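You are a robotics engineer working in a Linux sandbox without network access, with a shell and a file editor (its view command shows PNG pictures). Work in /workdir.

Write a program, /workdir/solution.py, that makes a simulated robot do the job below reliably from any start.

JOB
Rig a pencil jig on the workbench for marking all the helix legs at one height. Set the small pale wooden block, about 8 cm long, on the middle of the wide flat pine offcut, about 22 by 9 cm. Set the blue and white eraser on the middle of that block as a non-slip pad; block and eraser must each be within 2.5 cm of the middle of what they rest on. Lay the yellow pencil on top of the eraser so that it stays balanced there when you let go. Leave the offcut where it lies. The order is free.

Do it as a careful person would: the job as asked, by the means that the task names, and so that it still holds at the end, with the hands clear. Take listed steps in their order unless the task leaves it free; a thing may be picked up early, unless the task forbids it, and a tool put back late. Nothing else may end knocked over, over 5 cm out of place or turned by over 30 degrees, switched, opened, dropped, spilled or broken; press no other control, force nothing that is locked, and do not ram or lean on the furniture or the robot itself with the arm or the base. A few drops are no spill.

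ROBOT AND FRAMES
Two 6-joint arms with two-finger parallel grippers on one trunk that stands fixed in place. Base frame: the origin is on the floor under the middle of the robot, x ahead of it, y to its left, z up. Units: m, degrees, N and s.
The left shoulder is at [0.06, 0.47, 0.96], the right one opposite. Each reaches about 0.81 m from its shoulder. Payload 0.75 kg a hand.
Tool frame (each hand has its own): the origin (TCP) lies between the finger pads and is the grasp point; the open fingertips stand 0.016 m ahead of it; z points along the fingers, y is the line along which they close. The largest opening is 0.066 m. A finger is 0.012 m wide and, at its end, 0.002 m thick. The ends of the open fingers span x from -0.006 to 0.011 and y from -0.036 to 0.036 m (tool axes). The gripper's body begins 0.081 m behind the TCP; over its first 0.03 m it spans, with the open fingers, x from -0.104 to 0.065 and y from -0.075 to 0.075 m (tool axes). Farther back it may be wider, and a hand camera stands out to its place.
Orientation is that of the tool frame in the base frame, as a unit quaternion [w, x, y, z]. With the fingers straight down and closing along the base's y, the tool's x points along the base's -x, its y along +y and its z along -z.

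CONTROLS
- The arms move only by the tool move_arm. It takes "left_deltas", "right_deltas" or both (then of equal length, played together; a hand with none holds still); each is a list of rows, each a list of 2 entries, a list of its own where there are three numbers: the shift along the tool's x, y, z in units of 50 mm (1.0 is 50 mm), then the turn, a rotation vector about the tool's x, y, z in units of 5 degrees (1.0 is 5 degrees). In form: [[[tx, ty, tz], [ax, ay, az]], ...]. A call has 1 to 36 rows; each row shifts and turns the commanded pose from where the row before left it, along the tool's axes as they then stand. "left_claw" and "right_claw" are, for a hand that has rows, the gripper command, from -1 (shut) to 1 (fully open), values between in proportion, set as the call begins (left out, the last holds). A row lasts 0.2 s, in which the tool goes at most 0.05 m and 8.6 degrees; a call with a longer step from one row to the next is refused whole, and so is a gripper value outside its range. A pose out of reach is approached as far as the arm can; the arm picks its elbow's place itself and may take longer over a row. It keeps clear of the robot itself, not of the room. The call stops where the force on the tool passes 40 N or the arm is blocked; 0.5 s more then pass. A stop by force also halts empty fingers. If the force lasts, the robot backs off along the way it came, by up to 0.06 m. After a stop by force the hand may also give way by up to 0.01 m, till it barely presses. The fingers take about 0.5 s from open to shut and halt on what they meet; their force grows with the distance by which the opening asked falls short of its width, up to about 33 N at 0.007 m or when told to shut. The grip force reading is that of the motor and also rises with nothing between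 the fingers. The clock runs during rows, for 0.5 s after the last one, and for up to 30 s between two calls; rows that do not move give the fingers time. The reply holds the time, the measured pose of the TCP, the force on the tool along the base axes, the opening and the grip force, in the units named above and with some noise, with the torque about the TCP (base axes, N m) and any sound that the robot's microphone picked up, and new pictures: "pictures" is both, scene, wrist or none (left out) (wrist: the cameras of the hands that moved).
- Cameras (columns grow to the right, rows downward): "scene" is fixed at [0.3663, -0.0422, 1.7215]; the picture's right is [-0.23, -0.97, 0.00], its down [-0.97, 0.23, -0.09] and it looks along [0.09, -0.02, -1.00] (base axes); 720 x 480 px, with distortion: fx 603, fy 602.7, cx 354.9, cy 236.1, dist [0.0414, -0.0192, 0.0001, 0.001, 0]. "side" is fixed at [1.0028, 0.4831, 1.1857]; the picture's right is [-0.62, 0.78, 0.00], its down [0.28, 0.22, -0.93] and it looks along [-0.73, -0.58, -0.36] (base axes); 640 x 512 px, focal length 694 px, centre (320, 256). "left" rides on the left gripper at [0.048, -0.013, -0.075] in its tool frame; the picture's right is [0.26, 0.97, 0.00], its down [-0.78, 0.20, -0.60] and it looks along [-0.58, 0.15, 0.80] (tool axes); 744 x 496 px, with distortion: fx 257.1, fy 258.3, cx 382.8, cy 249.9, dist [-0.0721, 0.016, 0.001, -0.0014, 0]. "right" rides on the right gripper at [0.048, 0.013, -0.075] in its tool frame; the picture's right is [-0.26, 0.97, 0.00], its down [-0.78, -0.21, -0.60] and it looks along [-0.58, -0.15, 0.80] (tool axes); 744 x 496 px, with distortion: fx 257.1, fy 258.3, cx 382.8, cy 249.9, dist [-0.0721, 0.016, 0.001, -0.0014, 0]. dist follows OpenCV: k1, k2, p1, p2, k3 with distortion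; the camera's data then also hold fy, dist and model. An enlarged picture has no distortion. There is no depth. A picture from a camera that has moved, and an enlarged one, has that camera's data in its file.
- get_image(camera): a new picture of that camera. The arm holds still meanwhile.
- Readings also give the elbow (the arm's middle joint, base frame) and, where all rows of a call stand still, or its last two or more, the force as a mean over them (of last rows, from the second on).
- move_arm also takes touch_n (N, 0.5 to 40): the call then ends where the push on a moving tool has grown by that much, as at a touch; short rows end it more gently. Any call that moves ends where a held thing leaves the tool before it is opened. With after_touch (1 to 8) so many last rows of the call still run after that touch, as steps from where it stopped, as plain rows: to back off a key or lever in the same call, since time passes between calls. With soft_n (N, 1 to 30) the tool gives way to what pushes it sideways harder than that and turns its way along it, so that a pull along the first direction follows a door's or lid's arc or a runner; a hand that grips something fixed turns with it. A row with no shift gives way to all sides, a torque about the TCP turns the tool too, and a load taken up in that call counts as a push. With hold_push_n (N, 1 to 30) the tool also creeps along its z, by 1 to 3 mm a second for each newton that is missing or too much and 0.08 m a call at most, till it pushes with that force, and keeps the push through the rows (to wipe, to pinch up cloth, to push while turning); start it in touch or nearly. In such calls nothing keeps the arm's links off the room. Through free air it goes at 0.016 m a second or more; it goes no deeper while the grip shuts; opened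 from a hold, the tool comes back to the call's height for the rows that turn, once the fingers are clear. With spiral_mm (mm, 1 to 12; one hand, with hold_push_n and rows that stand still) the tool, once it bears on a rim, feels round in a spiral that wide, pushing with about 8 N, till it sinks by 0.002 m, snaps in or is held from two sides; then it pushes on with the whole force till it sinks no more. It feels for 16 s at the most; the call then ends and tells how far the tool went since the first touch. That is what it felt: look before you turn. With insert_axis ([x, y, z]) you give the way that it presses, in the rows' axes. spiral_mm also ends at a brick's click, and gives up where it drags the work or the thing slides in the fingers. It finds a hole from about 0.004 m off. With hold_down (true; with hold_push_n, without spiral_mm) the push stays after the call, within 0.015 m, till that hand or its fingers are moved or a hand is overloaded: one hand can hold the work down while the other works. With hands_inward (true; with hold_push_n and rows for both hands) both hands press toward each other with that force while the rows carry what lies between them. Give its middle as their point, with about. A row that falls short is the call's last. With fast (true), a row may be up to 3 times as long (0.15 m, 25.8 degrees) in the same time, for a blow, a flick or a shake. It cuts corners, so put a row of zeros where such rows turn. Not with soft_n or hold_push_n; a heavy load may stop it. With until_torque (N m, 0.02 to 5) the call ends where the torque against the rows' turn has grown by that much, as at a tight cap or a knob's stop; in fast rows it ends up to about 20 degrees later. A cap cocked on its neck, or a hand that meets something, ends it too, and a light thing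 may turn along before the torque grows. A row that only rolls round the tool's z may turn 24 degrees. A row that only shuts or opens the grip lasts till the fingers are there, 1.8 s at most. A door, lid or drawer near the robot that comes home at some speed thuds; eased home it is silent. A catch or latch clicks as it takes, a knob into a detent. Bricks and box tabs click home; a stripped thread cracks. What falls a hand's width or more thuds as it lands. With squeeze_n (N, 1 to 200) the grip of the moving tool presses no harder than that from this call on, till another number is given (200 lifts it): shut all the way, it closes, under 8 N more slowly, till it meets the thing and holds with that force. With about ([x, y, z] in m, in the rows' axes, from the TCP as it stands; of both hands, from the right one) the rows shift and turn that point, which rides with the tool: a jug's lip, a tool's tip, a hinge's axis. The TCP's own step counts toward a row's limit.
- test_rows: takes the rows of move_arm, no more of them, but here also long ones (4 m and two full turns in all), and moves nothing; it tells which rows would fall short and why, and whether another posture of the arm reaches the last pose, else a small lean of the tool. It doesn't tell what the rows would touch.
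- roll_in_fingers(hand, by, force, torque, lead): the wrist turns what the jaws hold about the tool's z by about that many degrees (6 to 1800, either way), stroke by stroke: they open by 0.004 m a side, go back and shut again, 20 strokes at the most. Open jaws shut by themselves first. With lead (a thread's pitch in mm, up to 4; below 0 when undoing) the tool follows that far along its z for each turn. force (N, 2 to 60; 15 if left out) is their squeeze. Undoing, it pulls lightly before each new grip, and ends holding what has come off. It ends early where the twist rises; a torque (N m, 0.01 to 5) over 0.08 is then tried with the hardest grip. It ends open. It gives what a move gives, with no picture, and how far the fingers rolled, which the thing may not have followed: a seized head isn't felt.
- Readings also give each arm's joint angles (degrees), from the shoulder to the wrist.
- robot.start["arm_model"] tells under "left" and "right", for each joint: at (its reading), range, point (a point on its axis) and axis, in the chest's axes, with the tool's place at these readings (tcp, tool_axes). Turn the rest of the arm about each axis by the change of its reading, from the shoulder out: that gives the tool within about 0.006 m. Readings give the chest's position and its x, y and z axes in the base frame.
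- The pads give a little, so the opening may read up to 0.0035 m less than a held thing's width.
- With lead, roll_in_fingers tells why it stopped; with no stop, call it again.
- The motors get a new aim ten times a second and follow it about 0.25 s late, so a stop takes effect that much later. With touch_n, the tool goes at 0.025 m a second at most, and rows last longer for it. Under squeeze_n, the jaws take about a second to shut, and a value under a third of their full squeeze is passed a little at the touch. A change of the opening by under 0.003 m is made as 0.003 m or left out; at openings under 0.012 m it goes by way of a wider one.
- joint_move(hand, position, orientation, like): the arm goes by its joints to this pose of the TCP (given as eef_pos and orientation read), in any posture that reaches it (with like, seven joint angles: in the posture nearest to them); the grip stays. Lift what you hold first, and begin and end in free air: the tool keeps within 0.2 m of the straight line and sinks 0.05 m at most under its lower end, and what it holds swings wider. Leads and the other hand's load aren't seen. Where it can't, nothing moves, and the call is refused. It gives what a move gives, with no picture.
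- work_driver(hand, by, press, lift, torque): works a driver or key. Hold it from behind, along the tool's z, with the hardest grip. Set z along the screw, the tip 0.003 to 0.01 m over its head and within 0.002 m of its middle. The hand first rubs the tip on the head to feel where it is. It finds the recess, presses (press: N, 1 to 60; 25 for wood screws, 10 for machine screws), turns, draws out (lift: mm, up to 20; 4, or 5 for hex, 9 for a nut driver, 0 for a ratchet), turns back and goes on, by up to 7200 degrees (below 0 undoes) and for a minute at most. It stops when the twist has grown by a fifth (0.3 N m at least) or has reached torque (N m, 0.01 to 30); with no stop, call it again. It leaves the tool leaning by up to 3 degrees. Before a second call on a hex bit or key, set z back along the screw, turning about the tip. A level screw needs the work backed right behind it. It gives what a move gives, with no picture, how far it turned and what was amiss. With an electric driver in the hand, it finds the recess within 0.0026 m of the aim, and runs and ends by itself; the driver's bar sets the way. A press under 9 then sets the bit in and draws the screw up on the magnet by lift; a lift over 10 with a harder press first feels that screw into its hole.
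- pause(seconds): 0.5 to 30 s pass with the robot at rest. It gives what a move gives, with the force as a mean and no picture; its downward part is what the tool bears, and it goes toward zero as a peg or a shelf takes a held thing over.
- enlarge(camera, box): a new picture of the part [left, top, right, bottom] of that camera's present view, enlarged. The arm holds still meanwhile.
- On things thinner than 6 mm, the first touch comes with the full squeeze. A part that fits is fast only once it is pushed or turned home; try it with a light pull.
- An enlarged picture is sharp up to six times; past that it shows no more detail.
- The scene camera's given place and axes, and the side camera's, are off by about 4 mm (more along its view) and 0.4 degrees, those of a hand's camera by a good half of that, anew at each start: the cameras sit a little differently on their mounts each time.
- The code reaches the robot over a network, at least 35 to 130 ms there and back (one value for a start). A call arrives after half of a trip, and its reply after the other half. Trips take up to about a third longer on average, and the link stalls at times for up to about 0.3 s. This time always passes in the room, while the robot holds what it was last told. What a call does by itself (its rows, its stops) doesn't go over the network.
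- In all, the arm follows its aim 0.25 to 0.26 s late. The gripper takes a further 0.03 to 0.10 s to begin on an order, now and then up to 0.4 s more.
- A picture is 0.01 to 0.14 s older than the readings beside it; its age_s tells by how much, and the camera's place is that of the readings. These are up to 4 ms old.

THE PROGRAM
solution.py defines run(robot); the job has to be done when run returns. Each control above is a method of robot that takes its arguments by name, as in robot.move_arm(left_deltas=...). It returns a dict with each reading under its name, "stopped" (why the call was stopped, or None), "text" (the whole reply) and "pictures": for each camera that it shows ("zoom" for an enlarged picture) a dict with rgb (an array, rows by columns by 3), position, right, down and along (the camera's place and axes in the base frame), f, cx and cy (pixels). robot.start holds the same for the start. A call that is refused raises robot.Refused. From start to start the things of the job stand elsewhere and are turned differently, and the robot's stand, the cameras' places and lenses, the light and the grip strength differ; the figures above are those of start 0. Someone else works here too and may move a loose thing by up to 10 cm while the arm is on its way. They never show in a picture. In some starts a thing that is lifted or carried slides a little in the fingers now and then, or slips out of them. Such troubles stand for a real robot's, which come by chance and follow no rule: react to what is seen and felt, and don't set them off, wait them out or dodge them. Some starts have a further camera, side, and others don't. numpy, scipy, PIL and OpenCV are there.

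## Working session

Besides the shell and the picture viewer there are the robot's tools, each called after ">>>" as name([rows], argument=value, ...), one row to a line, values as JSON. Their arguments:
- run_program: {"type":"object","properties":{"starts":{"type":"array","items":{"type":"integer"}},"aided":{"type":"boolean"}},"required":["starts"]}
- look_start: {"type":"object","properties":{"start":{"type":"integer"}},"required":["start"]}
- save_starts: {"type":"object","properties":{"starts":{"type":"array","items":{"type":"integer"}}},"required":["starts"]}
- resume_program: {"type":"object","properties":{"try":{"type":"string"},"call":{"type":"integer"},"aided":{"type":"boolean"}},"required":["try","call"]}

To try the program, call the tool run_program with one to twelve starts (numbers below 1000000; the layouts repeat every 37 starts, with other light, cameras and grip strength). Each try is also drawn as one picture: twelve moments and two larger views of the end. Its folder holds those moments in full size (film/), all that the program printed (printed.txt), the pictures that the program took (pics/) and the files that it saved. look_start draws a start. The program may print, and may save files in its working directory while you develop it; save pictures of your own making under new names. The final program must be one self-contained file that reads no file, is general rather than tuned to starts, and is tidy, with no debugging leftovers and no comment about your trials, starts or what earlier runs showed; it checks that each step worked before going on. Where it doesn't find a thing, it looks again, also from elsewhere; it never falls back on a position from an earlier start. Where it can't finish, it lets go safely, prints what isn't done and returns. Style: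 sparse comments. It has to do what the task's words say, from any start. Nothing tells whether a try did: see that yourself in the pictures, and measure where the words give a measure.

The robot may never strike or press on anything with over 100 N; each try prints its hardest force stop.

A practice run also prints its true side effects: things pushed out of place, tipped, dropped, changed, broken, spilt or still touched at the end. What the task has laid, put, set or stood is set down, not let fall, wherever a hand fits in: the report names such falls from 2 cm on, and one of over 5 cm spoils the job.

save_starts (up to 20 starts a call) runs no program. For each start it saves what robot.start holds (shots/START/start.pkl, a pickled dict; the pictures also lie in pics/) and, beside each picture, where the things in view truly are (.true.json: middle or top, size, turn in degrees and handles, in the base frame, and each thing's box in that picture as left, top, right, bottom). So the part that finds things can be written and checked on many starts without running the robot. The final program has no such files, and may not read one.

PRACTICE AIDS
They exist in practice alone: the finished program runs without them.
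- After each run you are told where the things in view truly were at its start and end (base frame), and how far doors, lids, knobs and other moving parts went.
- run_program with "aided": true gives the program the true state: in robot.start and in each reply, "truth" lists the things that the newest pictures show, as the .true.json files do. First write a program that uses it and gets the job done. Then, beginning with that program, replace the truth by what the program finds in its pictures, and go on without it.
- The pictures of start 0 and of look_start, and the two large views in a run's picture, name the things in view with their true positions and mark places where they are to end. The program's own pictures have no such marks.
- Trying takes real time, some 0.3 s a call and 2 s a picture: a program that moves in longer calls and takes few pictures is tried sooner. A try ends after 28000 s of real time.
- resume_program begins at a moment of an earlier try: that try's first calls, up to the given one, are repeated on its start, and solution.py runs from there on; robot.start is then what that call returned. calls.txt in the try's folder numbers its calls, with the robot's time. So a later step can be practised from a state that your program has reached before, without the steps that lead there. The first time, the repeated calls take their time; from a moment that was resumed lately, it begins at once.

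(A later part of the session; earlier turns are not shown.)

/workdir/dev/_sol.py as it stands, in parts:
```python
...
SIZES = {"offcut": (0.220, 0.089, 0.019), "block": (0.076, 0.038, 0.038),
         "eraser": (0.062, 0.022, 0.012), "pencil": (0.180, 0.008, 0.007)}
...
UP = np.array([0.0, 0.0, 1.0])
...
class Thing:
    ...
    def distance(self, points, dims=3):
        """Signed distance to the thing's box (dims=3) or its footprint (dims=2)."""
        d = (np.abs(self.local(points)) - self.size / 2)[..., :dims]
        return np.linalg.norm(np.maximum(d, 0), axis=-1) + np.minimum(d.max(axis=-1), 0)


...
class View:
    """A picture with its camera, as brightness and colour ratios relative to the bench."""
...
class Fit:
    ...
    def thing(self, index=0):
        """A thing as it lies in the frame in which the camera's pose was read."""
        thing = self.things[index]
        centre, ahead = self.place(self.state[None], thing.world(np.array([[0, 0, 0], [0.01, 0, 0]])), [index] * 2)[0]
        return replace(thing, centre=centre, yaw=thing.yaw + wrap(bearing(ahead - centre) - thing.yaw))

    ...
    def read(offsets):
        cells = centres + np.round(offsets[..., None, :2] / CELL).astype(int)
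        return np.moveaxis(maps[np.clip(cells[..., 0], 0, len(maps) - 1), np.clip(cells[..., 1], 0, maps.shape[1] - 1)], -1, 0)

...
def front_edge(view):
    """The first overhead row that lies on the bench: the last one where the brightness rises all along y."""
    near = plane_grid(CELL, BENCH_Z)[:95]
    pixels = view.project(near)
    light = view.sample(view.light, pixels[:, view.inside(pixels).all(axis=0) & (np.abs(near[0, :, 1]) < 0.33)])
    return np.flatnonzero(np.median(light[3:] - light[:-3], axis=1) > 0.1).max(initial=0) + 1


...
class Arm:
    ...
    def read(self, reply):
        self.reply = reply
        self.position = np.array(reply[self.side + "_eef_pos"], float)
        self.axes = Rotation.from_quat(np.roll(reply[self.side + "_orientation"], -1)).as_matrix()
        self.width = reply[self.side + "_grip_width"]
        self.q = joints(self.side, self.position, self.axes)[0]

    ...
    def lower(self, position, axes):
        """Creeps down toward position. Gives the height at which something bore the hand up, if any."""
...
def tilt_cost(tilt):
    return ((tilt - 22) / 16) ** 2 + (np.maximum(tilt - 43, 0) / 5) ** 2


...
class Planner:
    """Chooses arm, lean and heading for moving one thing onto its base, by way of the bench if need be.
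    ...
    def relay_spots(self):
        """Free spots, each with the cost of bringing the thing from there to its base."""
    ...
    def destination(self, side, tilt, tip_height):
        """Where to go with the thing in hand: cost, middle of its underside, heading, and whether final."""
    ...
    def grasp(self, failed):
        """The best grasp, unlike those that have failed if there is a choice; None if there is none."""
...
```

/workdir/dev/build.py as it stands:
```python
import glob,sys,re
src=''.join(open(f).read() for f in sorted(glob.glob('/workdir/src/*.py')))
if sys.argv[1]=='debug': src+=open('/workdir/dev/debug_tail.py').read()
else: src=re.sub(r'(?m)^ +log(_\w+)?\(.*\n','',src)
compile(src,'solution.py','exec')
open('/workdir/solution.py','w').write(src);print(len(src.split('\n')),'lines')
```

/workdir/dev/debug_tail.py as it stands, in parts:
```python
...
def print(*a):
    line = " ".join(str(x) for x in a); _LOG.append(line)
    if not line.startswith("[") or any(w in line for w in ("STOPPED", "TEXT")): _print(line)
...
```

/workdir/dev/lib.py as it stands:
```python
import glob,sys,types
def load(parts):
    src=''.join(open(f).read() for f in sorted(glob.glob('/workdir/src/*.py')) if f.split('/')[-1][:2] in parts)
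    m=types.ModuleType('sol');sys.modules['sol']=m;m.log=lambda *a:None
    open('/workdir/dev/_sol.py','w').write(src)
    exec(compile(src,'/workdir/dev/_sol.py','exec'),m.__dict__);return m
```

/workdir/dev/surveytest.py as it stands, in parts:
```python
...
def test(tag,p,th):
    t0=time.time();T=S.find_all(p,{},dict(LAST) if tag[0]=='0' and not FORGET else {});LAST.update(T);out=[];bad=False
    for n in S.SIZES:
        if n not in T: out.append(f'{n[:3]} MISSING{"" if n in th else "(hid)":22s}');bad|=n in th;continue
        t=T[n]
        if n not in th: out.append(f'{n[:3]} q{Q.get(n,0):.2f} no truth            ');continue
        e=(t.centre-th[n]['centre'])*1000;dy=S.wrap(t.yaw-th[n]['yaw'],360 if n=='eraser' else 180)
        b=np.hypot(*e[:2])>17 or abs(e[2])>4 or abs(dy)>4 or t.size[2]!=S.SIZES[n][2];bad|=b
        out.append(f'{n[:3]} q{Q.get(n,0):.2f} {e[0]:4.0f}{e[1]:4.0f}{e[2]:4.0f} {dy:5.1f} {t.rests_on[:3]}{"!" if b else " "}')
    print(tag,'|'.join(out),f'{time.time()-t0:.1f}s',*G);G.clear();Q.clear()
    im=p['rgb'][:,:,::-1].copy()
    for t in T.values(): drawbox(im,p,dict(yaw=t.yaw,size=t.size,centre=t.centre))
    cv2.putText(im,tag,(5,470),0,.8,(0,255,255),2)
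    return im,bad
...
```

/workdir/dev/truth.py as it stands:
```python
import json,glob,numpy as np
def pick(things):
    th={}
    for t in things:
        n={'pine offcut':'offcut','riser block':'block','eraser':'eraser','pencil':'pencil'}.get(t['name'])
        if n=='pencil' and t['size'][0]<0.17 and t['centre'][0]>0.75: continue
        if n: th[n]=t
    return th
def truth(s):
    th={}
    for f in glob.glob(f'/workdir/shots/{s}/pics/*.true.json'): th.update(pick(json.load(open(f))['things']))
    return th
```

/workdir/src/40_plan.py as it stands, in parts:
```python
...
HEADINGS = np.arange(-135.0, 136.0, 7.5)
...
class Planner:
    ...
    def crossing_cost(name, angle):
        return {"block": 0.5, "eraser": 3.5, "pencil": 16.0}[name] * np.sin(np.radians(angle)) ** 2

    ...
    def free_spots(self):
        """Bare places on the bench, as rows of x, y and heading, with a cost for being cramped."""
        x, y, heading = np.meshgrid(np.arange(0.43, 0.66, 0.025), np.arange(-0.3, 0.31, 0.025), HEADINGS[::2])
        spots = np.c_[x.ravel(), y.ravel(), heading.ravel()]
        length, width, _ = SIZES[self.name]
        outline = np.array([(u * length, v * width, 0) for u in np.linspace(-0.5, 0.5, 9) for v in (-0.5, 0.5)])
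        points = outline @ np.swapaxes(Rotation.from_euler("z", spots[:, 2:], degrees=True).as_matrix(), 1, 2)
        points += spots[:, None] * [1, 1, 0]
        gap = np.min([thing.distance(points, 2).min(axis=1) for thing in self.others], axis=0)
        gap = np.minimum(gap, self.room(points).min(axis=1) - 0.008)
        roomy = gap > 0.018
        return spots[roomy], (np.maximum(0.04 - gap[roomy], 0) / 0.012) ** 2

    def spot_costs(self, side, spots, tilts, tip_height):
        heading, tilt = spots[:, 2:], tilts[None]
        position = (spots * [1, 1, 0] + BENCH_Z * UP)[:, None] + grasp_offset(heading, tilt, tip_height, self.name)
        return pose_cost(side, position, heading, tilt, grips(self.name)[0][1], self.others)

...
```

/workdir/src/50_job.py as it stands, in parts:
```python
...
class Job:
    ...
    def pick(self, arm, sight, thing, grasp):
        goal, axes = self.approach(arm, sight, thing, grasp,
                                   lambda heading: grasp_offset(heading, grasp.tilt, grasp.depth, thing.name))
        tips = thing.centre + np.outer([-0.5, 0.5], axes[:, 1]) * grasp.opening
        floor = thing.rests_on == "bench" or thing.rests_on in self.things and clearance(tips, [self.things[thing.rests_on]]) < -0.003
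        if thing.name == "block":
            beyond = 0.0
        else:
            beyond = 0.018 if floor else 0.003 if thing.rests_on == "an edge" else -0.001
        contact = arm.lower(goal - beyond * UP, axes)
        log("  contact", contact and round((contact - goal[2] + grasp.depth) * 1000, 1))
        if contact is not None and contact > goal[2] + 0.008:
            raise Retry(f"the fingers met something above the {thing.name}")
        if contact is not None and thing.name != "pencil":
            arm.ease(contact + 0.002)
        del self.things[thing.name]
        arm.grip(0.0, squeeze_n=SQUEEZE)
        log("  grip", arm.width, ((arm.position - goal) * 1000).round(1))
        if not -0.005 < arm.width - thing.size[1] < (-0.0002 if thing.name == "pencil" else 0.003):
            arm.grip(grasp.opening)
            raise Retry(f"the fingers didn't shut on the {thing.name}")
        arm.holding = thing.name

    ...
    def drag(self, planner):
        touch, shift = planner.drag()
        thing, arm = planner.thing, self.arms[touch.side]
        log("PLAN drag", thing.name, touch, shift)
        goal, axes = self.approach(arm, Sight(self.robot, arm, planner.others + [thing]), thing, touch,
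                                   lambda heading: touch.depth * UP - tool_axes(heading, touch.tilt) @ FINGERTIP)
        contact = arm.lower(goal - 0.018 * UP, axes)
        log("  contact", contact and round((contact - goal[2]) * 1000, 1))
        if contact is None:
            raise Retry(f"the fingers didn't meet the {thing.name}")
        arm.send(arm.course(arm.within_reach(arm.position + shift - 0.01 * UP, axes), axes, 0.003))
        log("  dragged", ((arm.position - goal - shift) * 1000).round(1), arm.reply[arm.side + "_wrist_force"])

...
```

```bash
cd /workdir; python - <<'E'
s=open('src/40_plan.py').read()
s=s.replace('''{"block": 0.5, "eraser": 3.5, "pencil": 16.0}[name] * np.sin(np.radians(angle)) ** 2''','''{"block": 0.5, "eraser": 4.0, "pencil": 30.0}[name] * np.abs(np.sin(np.radians(angle))) ** 2.5''')
open('src/40_plan.py','w').write(s)
s=open('src/50_job.py').read()
s=s.replace('''        contact = arm.lower(goal - 0.018 * UP, axes)
''','''        del self.things[thing.name]
        contact = arm.lower(goal - 0.018 * UP, axes)
''')
open('src/50_job.py','w').write(s)
E
cd dev; python plantest.py 0 1 3 8 11 13 14 18 21 24 25 29 32 35; sed -i 's/dict(LAST) if tag\[0\]/dict(LAST) if tag[0]/' surveytest.py; python surveytest.py $(seq 0 36) | grep -E "MISS|!" ; cd ..; python dev/build.py debug
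```

```text
 0 e40 | R t43 s5 55>56 h22 x22 | R t43 s0 44>56 h22 x0 | L t40 s0 50>56 h8 x-15 2s
 1 e40 | R t37 s0 52>55 h38 x40 | R t37 s0 38>55 h38 x0 | L t25 s0 50>56 h-120 (48,8) => R t40 s0 55>54 h38 x0 1s
 3 e41 | R t43 s5 55>55 h82 x80 | R t37 s12 48>55 h75 x-8 | L t31 s0 41>55 h-90 x15 2s
 8 e40 | R t43 s0 48>56 h45 x54 | R t46 s12 56>56 h22 x-22 | L t43 s0 47>56 h0 x-22 1s
11 e40 | R t46 s5 54>57 h45 x-41 | R t22 s0 42>54 h90 (46,-2) => L t40 s0 53>55 h-38 x-82 | L t40 s0 37>56 h-38 x0 3s
13 e46 | R t46 s5 56>58 h38 x88 | R t46 s0 54>58 h30 x-8 | L t34 s0 45>56 h8 x-22 1s
14 e41 | R t43 s0 46>57 h45 x61 | R t46 s6 55>56 h45 x0 | L t43 s0 37>58 h-60 (51,-10) => R t46 s-7 55>56 h45 x0 2s
18 e41 | R t34 s5 55>54 h38 x48 | R t34 s0 52>54 h38 x0 | L t46 s0 41>57 h-30 x-68 1s
21 e46 | R t40 s0 43>56 h45 x67 | R t43 s6 56>55 h45 x0 | L t49 s7 58>58 h8 x-38 1s
24 e40 | R t46 s10 56>54 h68 x82 | R t40 s-6 37>56 h68 x0 | L t31 s0 45>56 h-98 x15 1s
25 e40 | R t46 s15 57>53 h82 x-20 | R t37 s0 40>55 h75 x-8 | L t31 s-7 55>55 h-98 x8 1s
29 e45 | R t40 s0 47>55 h38 x38 | R t46 s12 57>54 h38 x0 | L t49 s-7 56>58 h-8 x-45 1s
32 e40 | R t40 s5 56>53 h98 x24 | R t31 s12 43>55 h98 x0 | L t34 s0 36>57 h-68 x15 1s
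35 e40 | R t43 s0 45>57 h68 x10 | R t46 s12 55>56 h68 x0 | L t31 s0 44>56 h-98 x15 1s
  0 off q0.79   -2   4   1   0.4 ben |blo q0.81   -1   5   0   0.4 ben |era q1.55   -1   4   0   1.1 ben |pen q0.30   45  62   1  -0.0 ben! 1.1s 1.19
  9 off MISSING                      |blo q0.78   -5   2   0  -0.2 ben |era q1.57   -6   1   0   0.9 ben |pen q0.67   -3   3   1   0.3 ben  1.1s 1.12
 17 off q0.78   11  -1   1  -0.1 ben |blo q0.83   11  -0   0  -0.3 ben |era q1.47   10  -2   0   0.5 ben |pen q0.45   42 -24   1   0.7 ben! 1.2s 1.11
 34 off q0.83   -2  -0   1   0.6 ben |blo q0.81   -1   0   0   0.2 ben |era q1.55   -2   1   0   0.8 ben |pen q0.45  -13 -22   1   0.6 ben! 0.9s 0.99
1337 lines
```

```bash
cd /workdir/dev; cat > p2.py <<'E'
from lib import load
from truth import *
import time,sys,pickle
S=load(['00','10','20','30','40'])
for s in map(int,sys.argv[1:]):
    th=truth(s)
    edge=.34+.002*S.front_edge(S.View(pickle.load(open(f'/workdir/shots/{s}/start.pkl','rb'))['pictures']['scene']))
    bare=lambda p: np.minimum(p[...,0]-edge,edge+.30-p[...,0])
    T={n:S.Thing(n,np.array(t['centre']),t['yaw'],np.array(S.SIZES[n])) for n,t in th.items()}
    print(s,{n:(t.centre.round(2).tolist(),t.yaw) for n,t in T.items()})
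    for n,b in S.STEPS:
        for k in range(3):
            P=S.Planner(T,n,b,bare);g=P.grasp([])
            c,spot,h,final=P.destination(g.side,g.tilt,g.depth)
            if n=='pencil':
                sp,on=P.relay_spots();o=np.argsort(on)[:8];print(g,c,h,final);print(np.c_[sp[o],on[o]].round(2))
                for tilt in (19,31,43,49): print(tilt,S.tilt_cost(tilt),[P.destination(side,tilt,g.depth) for side in S.SIDES])
            T[n]=S.Thing(n,spot+[0,0,T[n].size[2]/2],h,T[n].size)
            if final:break
E
python p2.py 18 29
```

```text
18 {'block': ([0.64, -0.18, 0.82], 0.0), 'offcut': ([0.56, -0.05, 0.81], 170.0), 'eraser': ([0.64, -0.23, 0.81], 0.0), 'pencil': ([0.5, 0.16, 0.8], 167.0)}
Grasp(side='left', heading=np.float64(-13.0), tilt=np.float64(46.0), depth=0.0005, opening=0.036) 28.125651831440937 -30.0 True
[[   0.58   -0.17   15.      6.83]
 [   0.58   -0.22 -135.      6.93]
 [   0.58   -0.22   45.      6.93]
 [   0.58   -0.2    15.      6.96]
 [   0.56   -0.17   15.      6.97]
 [   0.58   -0.25   45.      6.98]
 [   0.58   -0.25 -135.      6.98]
 [   0.56   -0.17    0.      7.  ]]
19 0.03515625 [(np.float64(35.99499808200114), array([0.58, 0.3 , 0.8 ]), np.float64(60.0), False), (np.float64(6.846515126209105), array([ 0.58 , -0.175,  0.8  ]), np.float64(15.0), False)]
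31 0.31640625 [(np.float64(36.203940253529815), array([0.58 , 0.225, 0.8  ]), np.float64(-90.0), False), (np.float64(0.5922930656232913), array([ 0.555 , -0.047 ,  0.8685]), np.float64(37.5), True)]
43 1.72265625 [(np.float64(31.60702194558519), array([ 0.555 , -0.047 ,  0.8685]), np.float64(-37.5), True), (np.float64(0.14684222740469352), array([ 0.555 , -0.047 ,  0.8685]), np.float64(37.5), True)]
49 4.2876562499999995 [(np.float64(24.776514375705766), array([ 0.555 , -0.047 ,  0.8685]), np.float64(-22.5), True), (np.float64(1.3180841405859636), array([ 0.555 , -0.047 ,  0.8685]), np.float64(30.0), True)]
29 {'block': ([0.55, -0.16, 0.82], 0.0), 'offcut': ([0.57, -0.01, 0.81], 0.0), 'eraser': ([0.68, -0.12, 0.81], 0.0), 'pencil': ([0.64, 0.16, 0.8], -155.0)}
Grasp(side='left', heading=np.float64(18.0), tilt=np.float64(49.0), depth=0.0005, opening=0.036) 17.683581858356558 -7.5 True
[[ 6.10e-01 -1.20e-01  1.50e+01  8.58e+00]
 [ 6.30e-01 -1.70e-01 -1.35e+02  8.60e+00]
 [ 6.30e-01 -1.70e-01  4.50e+01  8.60e+00]
 [ 6.30e-01 -2.00e-01  4.50e+01  8.68e+00]
 [ 6.30e-01 -2.00e-01 -1.35e+02  8.68e+00]
 [ 6.10e-01 -1.20e-01  0.00e+00  8.71e+00]
 [ 6.30e-01 -1.70e-01  6.00e+01  8.72e+00]
 [ 6.30e-01 -1.70e-01 -1.20e+02  8.72e+00]]
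19 0.03515625 [(np.float64(30.154156809356067), array([0.58 , 0.275, 0.8  ]), np.float64(-90.0), False), (np.float64(8.931349156719119), array([ 0.605, -0.225,  0.8  ]), np.float64(0.0), False)]
31 0.31640625 [(np.float64(30.19226998825309), array([0.605, 0.15 , 0.8  ]), np.float64(0.0), False), (np.float64(8.682609499727235), array([ 0.63 , -0.175,  0.8  ]), np.float64(45.0), False)]
43 1.72265625 [(np.float64(21.95496909493119), array([ 0.57  , -0.01  ,  0.8685]), np.float64(-15.0), True), (np.float64(0.2772305486154737), array([ 0.57  , -0.01  ,  0.8685]), np.float64(37.5), True)]
49 4.2876562499999995 [(np.float64(17.683581858356558), array([ 0.57  , -0.01  ,  0.8685]), np.float64(-7.5), True), (np.float64(0.5706995502598082), array([ 0.57  , -0.01  ,  0.8685]), np.float64(30.0), True)]
```

```bash
cd /workdir; python - <<'E'
s=open('src/40_plan.py').read()
old=s[s.index('        x, y, heading = np.meshgrid(np.arange(0.43'):s.index('    def spot_costs')]
new='''        x, y, heading = np.meshgrid(np.arange(0.43, 0.68, 0.02), np.arange(-0.3, 0.31, 0.02), HEADINGS[::2])
        spots = np.c_[x.ravel(), y.ravel(), heading.ravel()]
        length, width, _ = SIZES[self.name]
        outline = np.array([(u * length, v * width, 0) for u in np.linspace(-0.5, 0.5, 9) for v in (-0.5, 0.5)])
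        points = outline @ np.swapaxes(Rotation.from_euler("z", spots[:, 2:], degrees=True).as_matrix(), 1, 2)
        points += spots[:, None] * [1, 1, 0]
        far_ends = np.maximum(np.abs(outline[:, 0]) - 0.03, 0)
        gap = np.min([thing.distance(points, 2) for thing in self.others], axis=0) + 0.1 * far_ends
        gap = np.minimum(gap, self.room(points) - 0.008 + 0.4 * far_ends).min(axis=1)
        roomy = gap > 0.018
        return spots[roomy], (np.maximum(0.04 - gap[roomy], 0) / 0.012) ** 2

'''
open('src/40_plan.py','w').write(s.replace(old,new))
E
cd dev; python plantest.py
```

```text
 0 e40 | R t43 s5 55>56 h22 x22 | R t43 s0 44>56 h22 x0 | L t40 s0 50>56 h8 x-15 4s
 1 e40 | R t37 s0 52>55 h38 x40 | R t37 s0 38>55 h38 x0 | L t19 s0 52>54 h-105 (45,6) => R t40 s0 53>54 h38 x0 3s
 2 e40 | L t46 s-20 57>50 h8 x-32 | R t22 s0 51>55 h120 (47,-8) => L t40 s0 55>48 h-8 x-15 | L t22 s0 40>54 h-8 x0 3s
 3 e41 | R t43 s5 55>55 h82 x80 | R t37 s12 48>55 h75 x-8 | L t31 s0 41>55 h-90 x15 2s
 4 e40 | L t34 s-10 56>46 h-15 x-6 | L t19 s0 53>51 h-22 x-8 | L t22 s0 44>50 h-22 x0 0s
 5 e41 | L t34 s-10 56>46 h-45 x51 | R t31 s0 47>55 h90 (47,0) => L t28 s6 55>48 h-38 x8 | L t19 s0 41>52 h-38 x0 1s
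 6 e40 | L t19 s0 52>46 h-15 x-18 | R t25 s0 49>55 h90 (45,0) => L t28 s0 54>44 h-22 x-8 | L t19 s0 37>47 h-22 x0 1s
 7 e40 | L t40 s-10 56>50 h22 x12 | R t25 s0 52>55 h90 (45,0) => L t25 s6 54>52 h22 x0 | L t19 s0 45>54 h22 x0 2s
 8 e40 | R t43 s0 48>56 h45 x54 | R t46 s12 56>56 h22 x-22 | L t43 s0 47>56 h0 x-22 3s
 9 e45 | L t46 s-15 58>50 h22 x8 | R t43 s12 55>55 h90 (49,2) => L t28 s6 55>52 h15 x-8 | L t22 s0 46>53 h15 x0 0s
10 e40 | L t40 s-10 56>47 h-15 x-18 | L t40 s-18 56>47 h-22 x-8 | L t22 s0 42>53 h-22 x0 1s
11 e40 | R t46 s5 54>57 h45 x-41 | R t22 s0 42>55 h105 (47,-6) => L t43 s0 54>55 h-38 x-82 | L t40 s0 37>56 h-38 x0 4s
12 e40 | L t19 s0 53>46 h45 x-13 | R t25 s0 46>55 h90 (45,0) => L t25 s6 54>46 h45 x0 | L t13 s7 55>47 h45 x0 1s
13 e46 | R t46 s5 56>58 h38 x88 | R t46 s0 54>58 h30 x-8 | L t34 s0 45>56 h8 x-22 2s
14 e41 | R t43 s0 46>57 h45 x61 | R t46 s6 55>56 h45 x0 | L t34 s0 39>55 h-75 (45,-6) => R t46 s0 50>56 h45 x0 4s
15 e41 | R t43 s10 57>53 h105 (47,-4) => L t34 s5 55>47 h-22 x-26 | L t22 s0 55>51 h-22 x0 | L t22 s0 40>52 h-22 x0 0s
16 e41 | R t37 s5 55>47 h22 x-2 | R t19 s0 36>53 h30 x8 | L t19 s0 54>52 h-105 (45,8) => R t34 s0 57>48 h30 x0 2s
17 e46 | L t37 s-5 55>52 h-30 x-46 | R t37 s0 54>55 h90 (51,-2) => L t40 s12 55>51 h-30 x0 | L t31 s0 45>54 h-30 x0 1s
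18 e41 | R t34 s5 55>54 h38 x48 | R t34 s0 52>54 h38 x0 | L t19 s0 48>52 h-105 (45,8) => R t40 s0 55>52 h38 x0 2s
19 e41 | R t37 s5 55>51 h38 x30 | R t28 s0 45>54 h38 x0 | L t19 s0 53>54 h-120 (47,10) => R t43 s0 56>49 h38 x0 2s
20 e40 | L t37 s-10 55>50 h-22 x-28 | R t25 s0 54>55 h90 (45,0) => L t28 s0 54>53 h-30 x-8 | L t25 s0 43>54 h-30 x0 1s
21 e46 | R t40 s0 43>56 h45 x67 | R t43 s6 56>55 h45 x0 | L t49 s7 58>58 h8 x-38 2s
22 e46 | R t43 s10 56>58 h-30 (53,-8) => L t46 s-10 58>54 h-38 x-54 | R t31 s0 49>56 h105 (51,-8) => L t46 s6 57>54 h-38 x0 | L t43 s0 50>55 h-38 x0 1s
23 e41 | L t34 s-10 56>45 h-15 x-8 | L t46 s-18 58>43 h-8 x8 | L t19 s0 45>51 h-8 x0 1s
24 e40 | R t46 s10 56>54 h68 x82 | R t40 s-6 37>56 h68 x0 | L t31 s0 45>56 h-98 x15 3s
25 e40 | R t46 s15 57>53 h82 x-20 | R t37 s0 40>55 h75 x-8 | L t31 s-7 55>55 h-98 x8 1s
26 e45 | L t46 s-20 58>54 h-38 x-40 | R t40 s6 55>58 h120 (51,-10) => L t46 s6 57>54 h-38 x0 | L t40 s0 45>56 h-38 x0 2s
27 e40 | R t31 s0 53>54 h38 x40 | R t31 s0 40>54 h38 x0 | L t19 s0 50>53 h-120 (47,12) => R t43 s0 57>50 h38 x0 3s
28 e45 | L t37 s-10 55>49 h-22 x-20 | R t40 s6 55>54 h90 (49,0) => L t28 s6 56>52 h-30 x-8 | L t25 s0 50>53 h-30 x0 0s
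29 e45 | R t40 s0 47>55 h38 x38 | R t46 s12 57>54 h38 x0 | L t49 s-7 56>58 h-8 x-45 2s
30 e40 | L t46 s-15 57>50 h15 x18 | L t43 s-18 56>48 h8 x-8 | L t22 s0 45>53 h8 x0 1s
31 e41 | L t43 s-15 57>48 h-8 x-8 | L t46 s-24 58>48 h-8 x0 | L t25 s0 39>54 h-8 x0 1s
32 e40 | R t40 s5 56>53 h98 x24 | R t31 s12 43>55 h98 x0 | L t34 s0 36>57 h-68 x15 2s
33 e41 | L t25 s0 53>54 h-22 x-32 | R t43 s12 55>54 h105 (47,-2) => L t31 s0 54>52 h-30 x-8 | L t25 s0 48>54 h-30 x0 0s
34 e40 | L t19 s0 54>47 h-15 x-23 | R t25 s0 54>55 h90 (45,0) => L t28 s0 54>44 h-22 x-8 | L t19 s0 43>48 h-22 x0 1s
35 e40 | R t43 s0 45>57 h68 x10 | R t46 s12 55>56 h68 x0 | L t31 s0 44>56 h-98 x15 2s
36 e40 | L t43 s-15 56>48 h15 x21 | R t28 s0 53>54 h90 (45,0) => L t25 s6 54>51 h8 x-8 | L t16 s0 41>54 h8 x0 1s
```

```bash
cd /workdir; python dev/build.py debug
```

```text
1338 lines
```

>>> run_program(starts=[13,14,16,17,20,23,24,25,26,27,28,29], aided=true)

```text
start 13: the program ran to its end; ended at 181 s after 131 calls; force stops 0; side effects: none; picture: runs/009_start13/film.png
truly, at the start (base frame, m): riser block middle [0.614, -0.075, 0.819], turned 0.0 degrees; pine offcut middle [0.538, 0.072, 0.809], turned 130.0 degrees; eraser middle [0.625, -0.124, 0.806], turned 0.0 degrees; pencil middle [0.598, 0.314, 0.803], turned 5.0 degrees
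truly, at the end (base frame, m): riser block middle [0.54, 0.066, 0.838], turned 36.0 degrees; pine offcut middle [0.538, 0.072, 0.809], turned 130.0 degrees; eraser middle [0.544, 0.065, 0.863], turned 30.0 degrees; pencil middle [0.547, 0.069, 0.872], turned 13.0 degrees
truly, parts that move: second batten screw turns from 0 (shut) to 1800 (open) degrees: 1440 at the start, 1440 to 1440 on the way, 1440 at the end; second screw shank slides from 0 (shut) to 14 (open) mm: 11.2 at the start, 11.2 to 11.2 on the way, 11.2 at the end; third screw shank slides from 0 (shut) to 14 (open) mm: 11.2 at the start, 11.2 to 11.2 on the way, 11.2 at the end; first batten screw turns from 0 (shut) to 1800 (open) degrees: -0 at the start, -0 to -0 on the way, -0 at the end
The jig is rigged.

start 14: the program ran to its end; ended at 258 s after 204 calls; force stops 0; side effects: none; picture: runs/009_start14/film.png
truly, at the start (base frame, m): riser block middle [0.467, -0.099, 0.819], turned 0.0 degrees; pine offcut middle [0.578, 0.018, 0.809], turned 164.0 degrees; eraser middle [0.644, -0.113, 0.806], turned 0.0 degrees; pencil middle [0.478, 0.224, 0.803], turned 2.0 degrees
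truly, at the end (base frame, m): riser block middle [0.578, 0.02, 0.838], turned 48.0 degrees; pine offcut middle [0.578, 0.018, 0.809], turned 164.0 degrees; eraser middle [0.579, 0.021, 0.863], turned 45.0 degrees; pencil middle [0.578, 0.022, 0.872], turned -134.0 degrees
truly, parts that move: first batten screw turns from 0 (shut) to 1800 (open) degrees: -0 at the start, -0 to -0 on the way, -0 at the end; second screw shank slides from 0 (shut) to 14 (open) mm: 11.2 at the start, 11.2 to 11.2 on the way, 11.2 at the end
The jig is rigged.

start 16: the program ran to its end; ended at 268 s after 207 calls; force stops 0; side effects: none; picture: runs/009_start16/film.png
truly, at the start (base frame, m): riser block middle [0.667, -0.186, 0.819], turned 0.0 degrees; pine offcut middle [0.493, -0.082, 0.809], turned 25.0 degrees; eraser middle [0.423, -0.267, 0.806], turned 0.0 degrees; pencil middle [0.479, 0.061, 0.803], turned -7.0 degrees; square-tip screwdriver middle [0.79, -0.479, 0.814], turned 2.0 degrees
truly, at the end (base frame, m): riser block middle [0.499, -0.083, 0.838], turned 13.0 degrees; pine offcut middle [0.493, -0.082, 0.809], turned 25.0 degrees; eraser middle [0.5, -0.087, 0.863], turned 24.0 degrees; pencil middle [0.498, -0.091, 0.872], turned -158.0 degrees
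truly, parts that move: first batten screw turns from 0 (shut) to 1800 (open) degrees: -0 at the start, -0 to -0 on the way, -0 at the end; second batten screw turns from 0 (shut) to 1800 (open) degrees: 1440 at the start, 1440 to 1440 on the way, 1440 at the end; second screw shank slides from 0 (shut) to 14 (open) mm: 11.2 at the start, 11.2 to 11.2 on the way, 11.2 at the end
The jig is rigged.

start 17: the program ran to its end; ended at 275 s after 206 calls; force stops 0; side effects: none; picture: runs/009_start17/film.png
truly, at the start (base frame, m): riser block middle [0.517, 0.017, 0.819], turned 0.0 degrees; pine offcut middle [0.606, 0.135, 0.809], turned -164.0 degrees; eraser middle [0.619, -0.141, 0.806], turned 0.0 degrees; pencil middle [0.593, 0.338, 0.803], turned 142.0 degrees
truly, at the end (base frame, m): riser block middle [0.612, 0.134, 0.838], turned -26.0 degrees; pine offcut middle [0.606, 0.135, 0.809], turned -164.0 degrees; eraser middle [0.619, 0.132, 0.863], turned 155.0 degrees; pencil middle [0.617, 0.134, 0.872], turned 153.0 degrees
truly, parts that move: first batten screw turns from 0 (shut) to 1800 (open) degrees: -0 at the start, -0 to -0 on the way, -0 at the end; second batten screw turns from 0 (shut) to 1800 (open) degrees: 1440 at the start, 1440 to 1440 on the way, 1440 at the end; drill chuck turns from 0 (shut) to 360 (open) degrees: -0 at the start, -0 to -0 on the way, -0 at the end; second screw shank slides from 0 (shut) to 14 (open) mm: 11.2 at the start, 11.2 to 11.2 on the way, 11.2 at the end
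Trouble: the eraser isn't where it should be.
The jig is rigged.

start 20: the program ran to its end; ended at 254 s after 214 calls; force stops 0; side effects: none; picture: runs/009_start20/film.png
truly, at the start (base frame, m): riser block middle [0.451, -0.034, 0.819], turned 0.0 degrees; pine offcut middle [0.579, 0.137, 0.809], turned 6.0 degrees; eraser middle [0.571, -0.14, 0.806], turned 0.0 degrees; pencil middle [0.534, 0.285, 0.803], turned -39.0 degrees
truly, at the end (base frame, m): riser block middle [0.575, 0.134, 0.838], turned -24.0 degrees; pine offcut middle [0.579, 0.137, 0.809], turned 6.0 degrees; eraser middle [0.577, 0.132, 0.863], turned 150.0 degrees; pencil middle [0.574, 0.132, 0.872], turned -29.0 degrees
truly, parts that move: first batten screw turns from 0 (shut) to 1800 (open) degrees: -0 at the start, -0 to -0 on the way, -0 at the end; second screw shank slides from 0 (shut) to 14 (open) mm: 11.2 at the start, 11.2 to 11.2 on the way, 11.2 at the end
The jig is rigged.

start 23: the program ran to its end; ended at 324 s after 213 calls; force stops 0; side effects: none; picture: runs/009_start23/film.png
truly, at the start (base frame, m): riser block middle [0.494, -0.005, 0.819], turned 0.0 degrees; pine offcut middle [0.531, 0.166, 0.809], turned 173.0 degrees; eraser middle [0.592, -0.008, 0.806], turned 0.0 degrees; pencil middle [0.495, 0.326, 0.803], turned -120.0 degrees
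truly, at the end (base frame, m): riser block middle [0.53, 0.167, 0.838], turned -11.0 degrees; pine offcut middle [0.531, 0.166, 0.809], turned 173.0 degrees; eraser middle [0.543, 0.13, 0.83], turned -10.0 degrees; pencil middle [0.495, 0.326, 0.803], turned -120.0 degrees
truly, parts that move: first batten screw turns from 0 (shut) to 1800 (open) degrees: -0 at the start, -0 to -0 on the way, -0 at the end
Trouble: the eraser isn't where it should be.
Trouble: the eraser isn't where it should be.
Trouble: the eraser isn't where it should be.
Trouble: the eraser isn't where it should be.
Trouble: the eraser isn't where it should be.
Trouble: the eraser isn't where it should be.
Trouble: the eraser isn't where it should be.
Trouble: the eraser isn't where it should be.
Trouble: the eraser isn't where it should be.
Trouble: the eraser isn't where it should be.
Trouble: the eraser isn't where it should be.
Trouble: the eraser isn't where it should be.
Trouble: the eraser isn't where it should be.
Trouble: the eraser isn't where it should be.
Not done, or not seen to be done: eraser on the block, pencil on the eraser.

start 24: the program ran to its end; ended at 196 s after 160 calls; force stops 0; side effects: none; picture: runs/009_start24/film.png
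truly, at the start (base frame, m): riser block middle [0.63, -0.069, 0.819], turned 0.0 degrees; pine offcut middle [0.5, 0.057, 0.809], turned -14.0 degrees; eraser middle [0.504, -0.284, 0.806], turned 0.0 degrees; pencil middle [0.54, 0.209, 0.803], turned 133.0 degrees
truly, at the end (base frame, m): riser block middle [0.501, 0.062, 0.838], turned 71.0 degrees; pine offcut middle [0.5, 0.057, 0.809], turned -14.0 degrees; eraser middle [0.499, 0.065, 0.863], turned 70.0 degrees; pencil middle [0.497, 0.067, 0.872], turned 83.0 degrees
truly, parts that move: first batten screw turns from 0 (shut) to 1800 (open) degrees: -0 at the start, -0 to -0 on the way, -0 at the end; second screw shank slides from 0 (shut) to 14 (open) mm: 11.2 at the start, 11.2 to 11.2 on the way, 11.2 at the end
The jig is rigged.

start 25: the program ran to its end; ended at 214 s after 164 calls; force stops 0; side effects: none; picture: runs/009_start25/film.png
truly, at the start (base frame, m): riser block middle [0.601, -0.021, 0.819], turned 0.0 degrees; pine offcut middle [0.474, 0.036, 0.809], turned -78.0 degrees; eraser middle [0.425, -0.143, 0.806], turned 0.0 degrees; pencil middle [0.603, 0.241, 0.803], turned -131.0 degrees; square-tip screwdriver middle [0.79, -0.329, 0.814], turned 2.0 degrees
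truly, at the end (base frame, m): riser block middle [0.478, 0.039, 0.838], turned 80.0 degrees; pine offcut middle [0.474, 0.036, 0.809], turned -78.0 degrees; eraser middle [0.475, 0.037, 0.863], turned 74.0 degrees; pencil middle [0.475, 0.035, 0.872], turned 83.0 degrees
truly, parts that move: first batten screw turns from 0 (shut) to 1800 (open) degrees: -0 at the start, -0 to -0 on the way, -0 at the end
The jig is rigged.

start 26: the program ran to its end; ended at 247 s after 192 calls; force stops 0; side effects: none; picture: runs/009_start26/film.png
truly, at the start (base frame, m): riser block middle [0.481, -0.092, 0.819], turned 0.0 degrees; pine offcut middle [0.591, 0.024, 0.809], turned -178.0 degrees; eraser middle [0.677, -0.184, 0.806], turned 0.0 degrees; pencil middle [0.592, 0.251, 0.803], turned -7.0 degrees
truly, at the end (base frame, m): riser block middle [0.598, 0.022, 0.838], turned -27.0 degrees; pine offcut middle [0.591, 0.024, 0.809], turned -178.0 degrees; eraser middle [0.596, 0.026, 0.863], turned 142.0 degrees; pencil middle [0.601, 0.022, 0.872], turned -36.0 degrees
truly, parts that move: first batten screw turns from 0 (shut) to 1800 (open) degrees: -0 at the start, -0 to -0 on the way, -0 at the end
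The jig is rigged.

start 27: the program ran to its end; ended at 278 s after 207 calls; force stops 0; side effects: none; picture: runs/009_start27/film.png
truly, at the start (base frame, m): riser block middle [0.626, -0.216, 0.819], turned 0.0 degrees; pine offcut middle [0.539, -0.042, 0.809], turned 178.0 degrees; eraser middle [0.493, -0.238, 0.806], turned 0.0 degrees; pencil middle [0.483, 0.175, 0.803], turned -144.0 degrees
truly, at the end (base frame, m): riser block middle [0.541, -0.038, 0.838], turned 40.0 degrees; pine offcut middle [0.539, -0.042, 0.809], turned 178.0 degrees; eraser middle [0.541, -0.034, 0.863], turned 44.0 degrees; pencil middle [0.541, -0.031, 0.872], turned 46.0 degrees
truly, parts that move: third batten screw turns from 0 (shut) to 1800 (open) degrees: 1440 at the start, 1440 to 1440 on the way, 1440 at the end; first batten screw turns from 0 (shut) to 1800 (open) degrees: -0 at the start, -0 to -0 on the way, -0 at the end
Trouble: the eraser isn't where it should be.
The jig is rigged.

start 28: the program ran to its end; ended at 269 s after 212 calls; force stops 0; side effects: none; picture: runs/009_start28/film.png
truly, at the start (base frame, m): riser block middle [0.538, 0.026, 0.819], turned 0.0 degrees; pine offcut middle [0.567, 0.132, 0.809], turned -2.0 degrees; eraser middle [0.665, -0.162, 0.806], turned 0.0 degrees; pencil middle [0.57, 0.319, 0.803], turned -131.0 degrees
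truly, at the end (base frame, m): riser block middle [0.567, 0.131, 0.838], turned -29.0 degrees; pine offcut middle [0.567, 0.132, 0.809], turned -2.0 degrees; eraser middle [0.571, 0.128, 0.863], turned 150.0 degrees; pencil middle [0.575, 0.126, 0.872], turned 150.0 degrees
truly, parts that move: first batten screw turns from 0 (shut) to 1800 (open) degrees: -0 at the start, -0 to -0 on the way, -0 at the end
The jig is rigged.

start 29: the program ran to its end; ended at 223 s after 169 calls; force stops 0; side effects: none; picture: runs/009_start29/film.png
truly, at the start (base frame, m): riser block middle [0.546, -0.163, 0.819], turned 0.0 degrees; pine offcut middle [0.57, -0.01, 0.809], turned 0.0 degrees; eraser middle [0.68, -0.121, 0.806], turned 0.0 degrees; pencil middle [0.636, 0.159, 0.803], turned -155.0 degrees
truly, at the end (base frame, m): riser block middle [0.57, -0.008, 0.838], turned 48.0 degrees; pine offcut middle [0.57, -0.01, 0.809], turned 0.0 degrees; eraser middle [0.569, -0.006, 0.863], turned 48.0 degrees; pencil middle [0.572, -0.009, 0.872], turned 100.0 degrees
truly, parts that move: first batten screw turns from 0 (shut) to 1800 (open) degrees: -0 at the start, -0 to -0 on the way, -0 at the end; second batten screw turns from 0 (shut) to 1800 (open) degrees: 1440 at the start, 1440 to 1440 on the way, 1440 at the end; second screw shank slides from 0 (shut) to 14 (open) mm: 11.2 at the start, 11.2 to 11.2 on the way, 11.2 at the end
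[119 151] STOPPED stopped in row 2 (left hand): the held thing left the tool; the commanded pose is now the measured one
Trouble: the fingers didn't shut on the pencil.
The jig is rigged.
```

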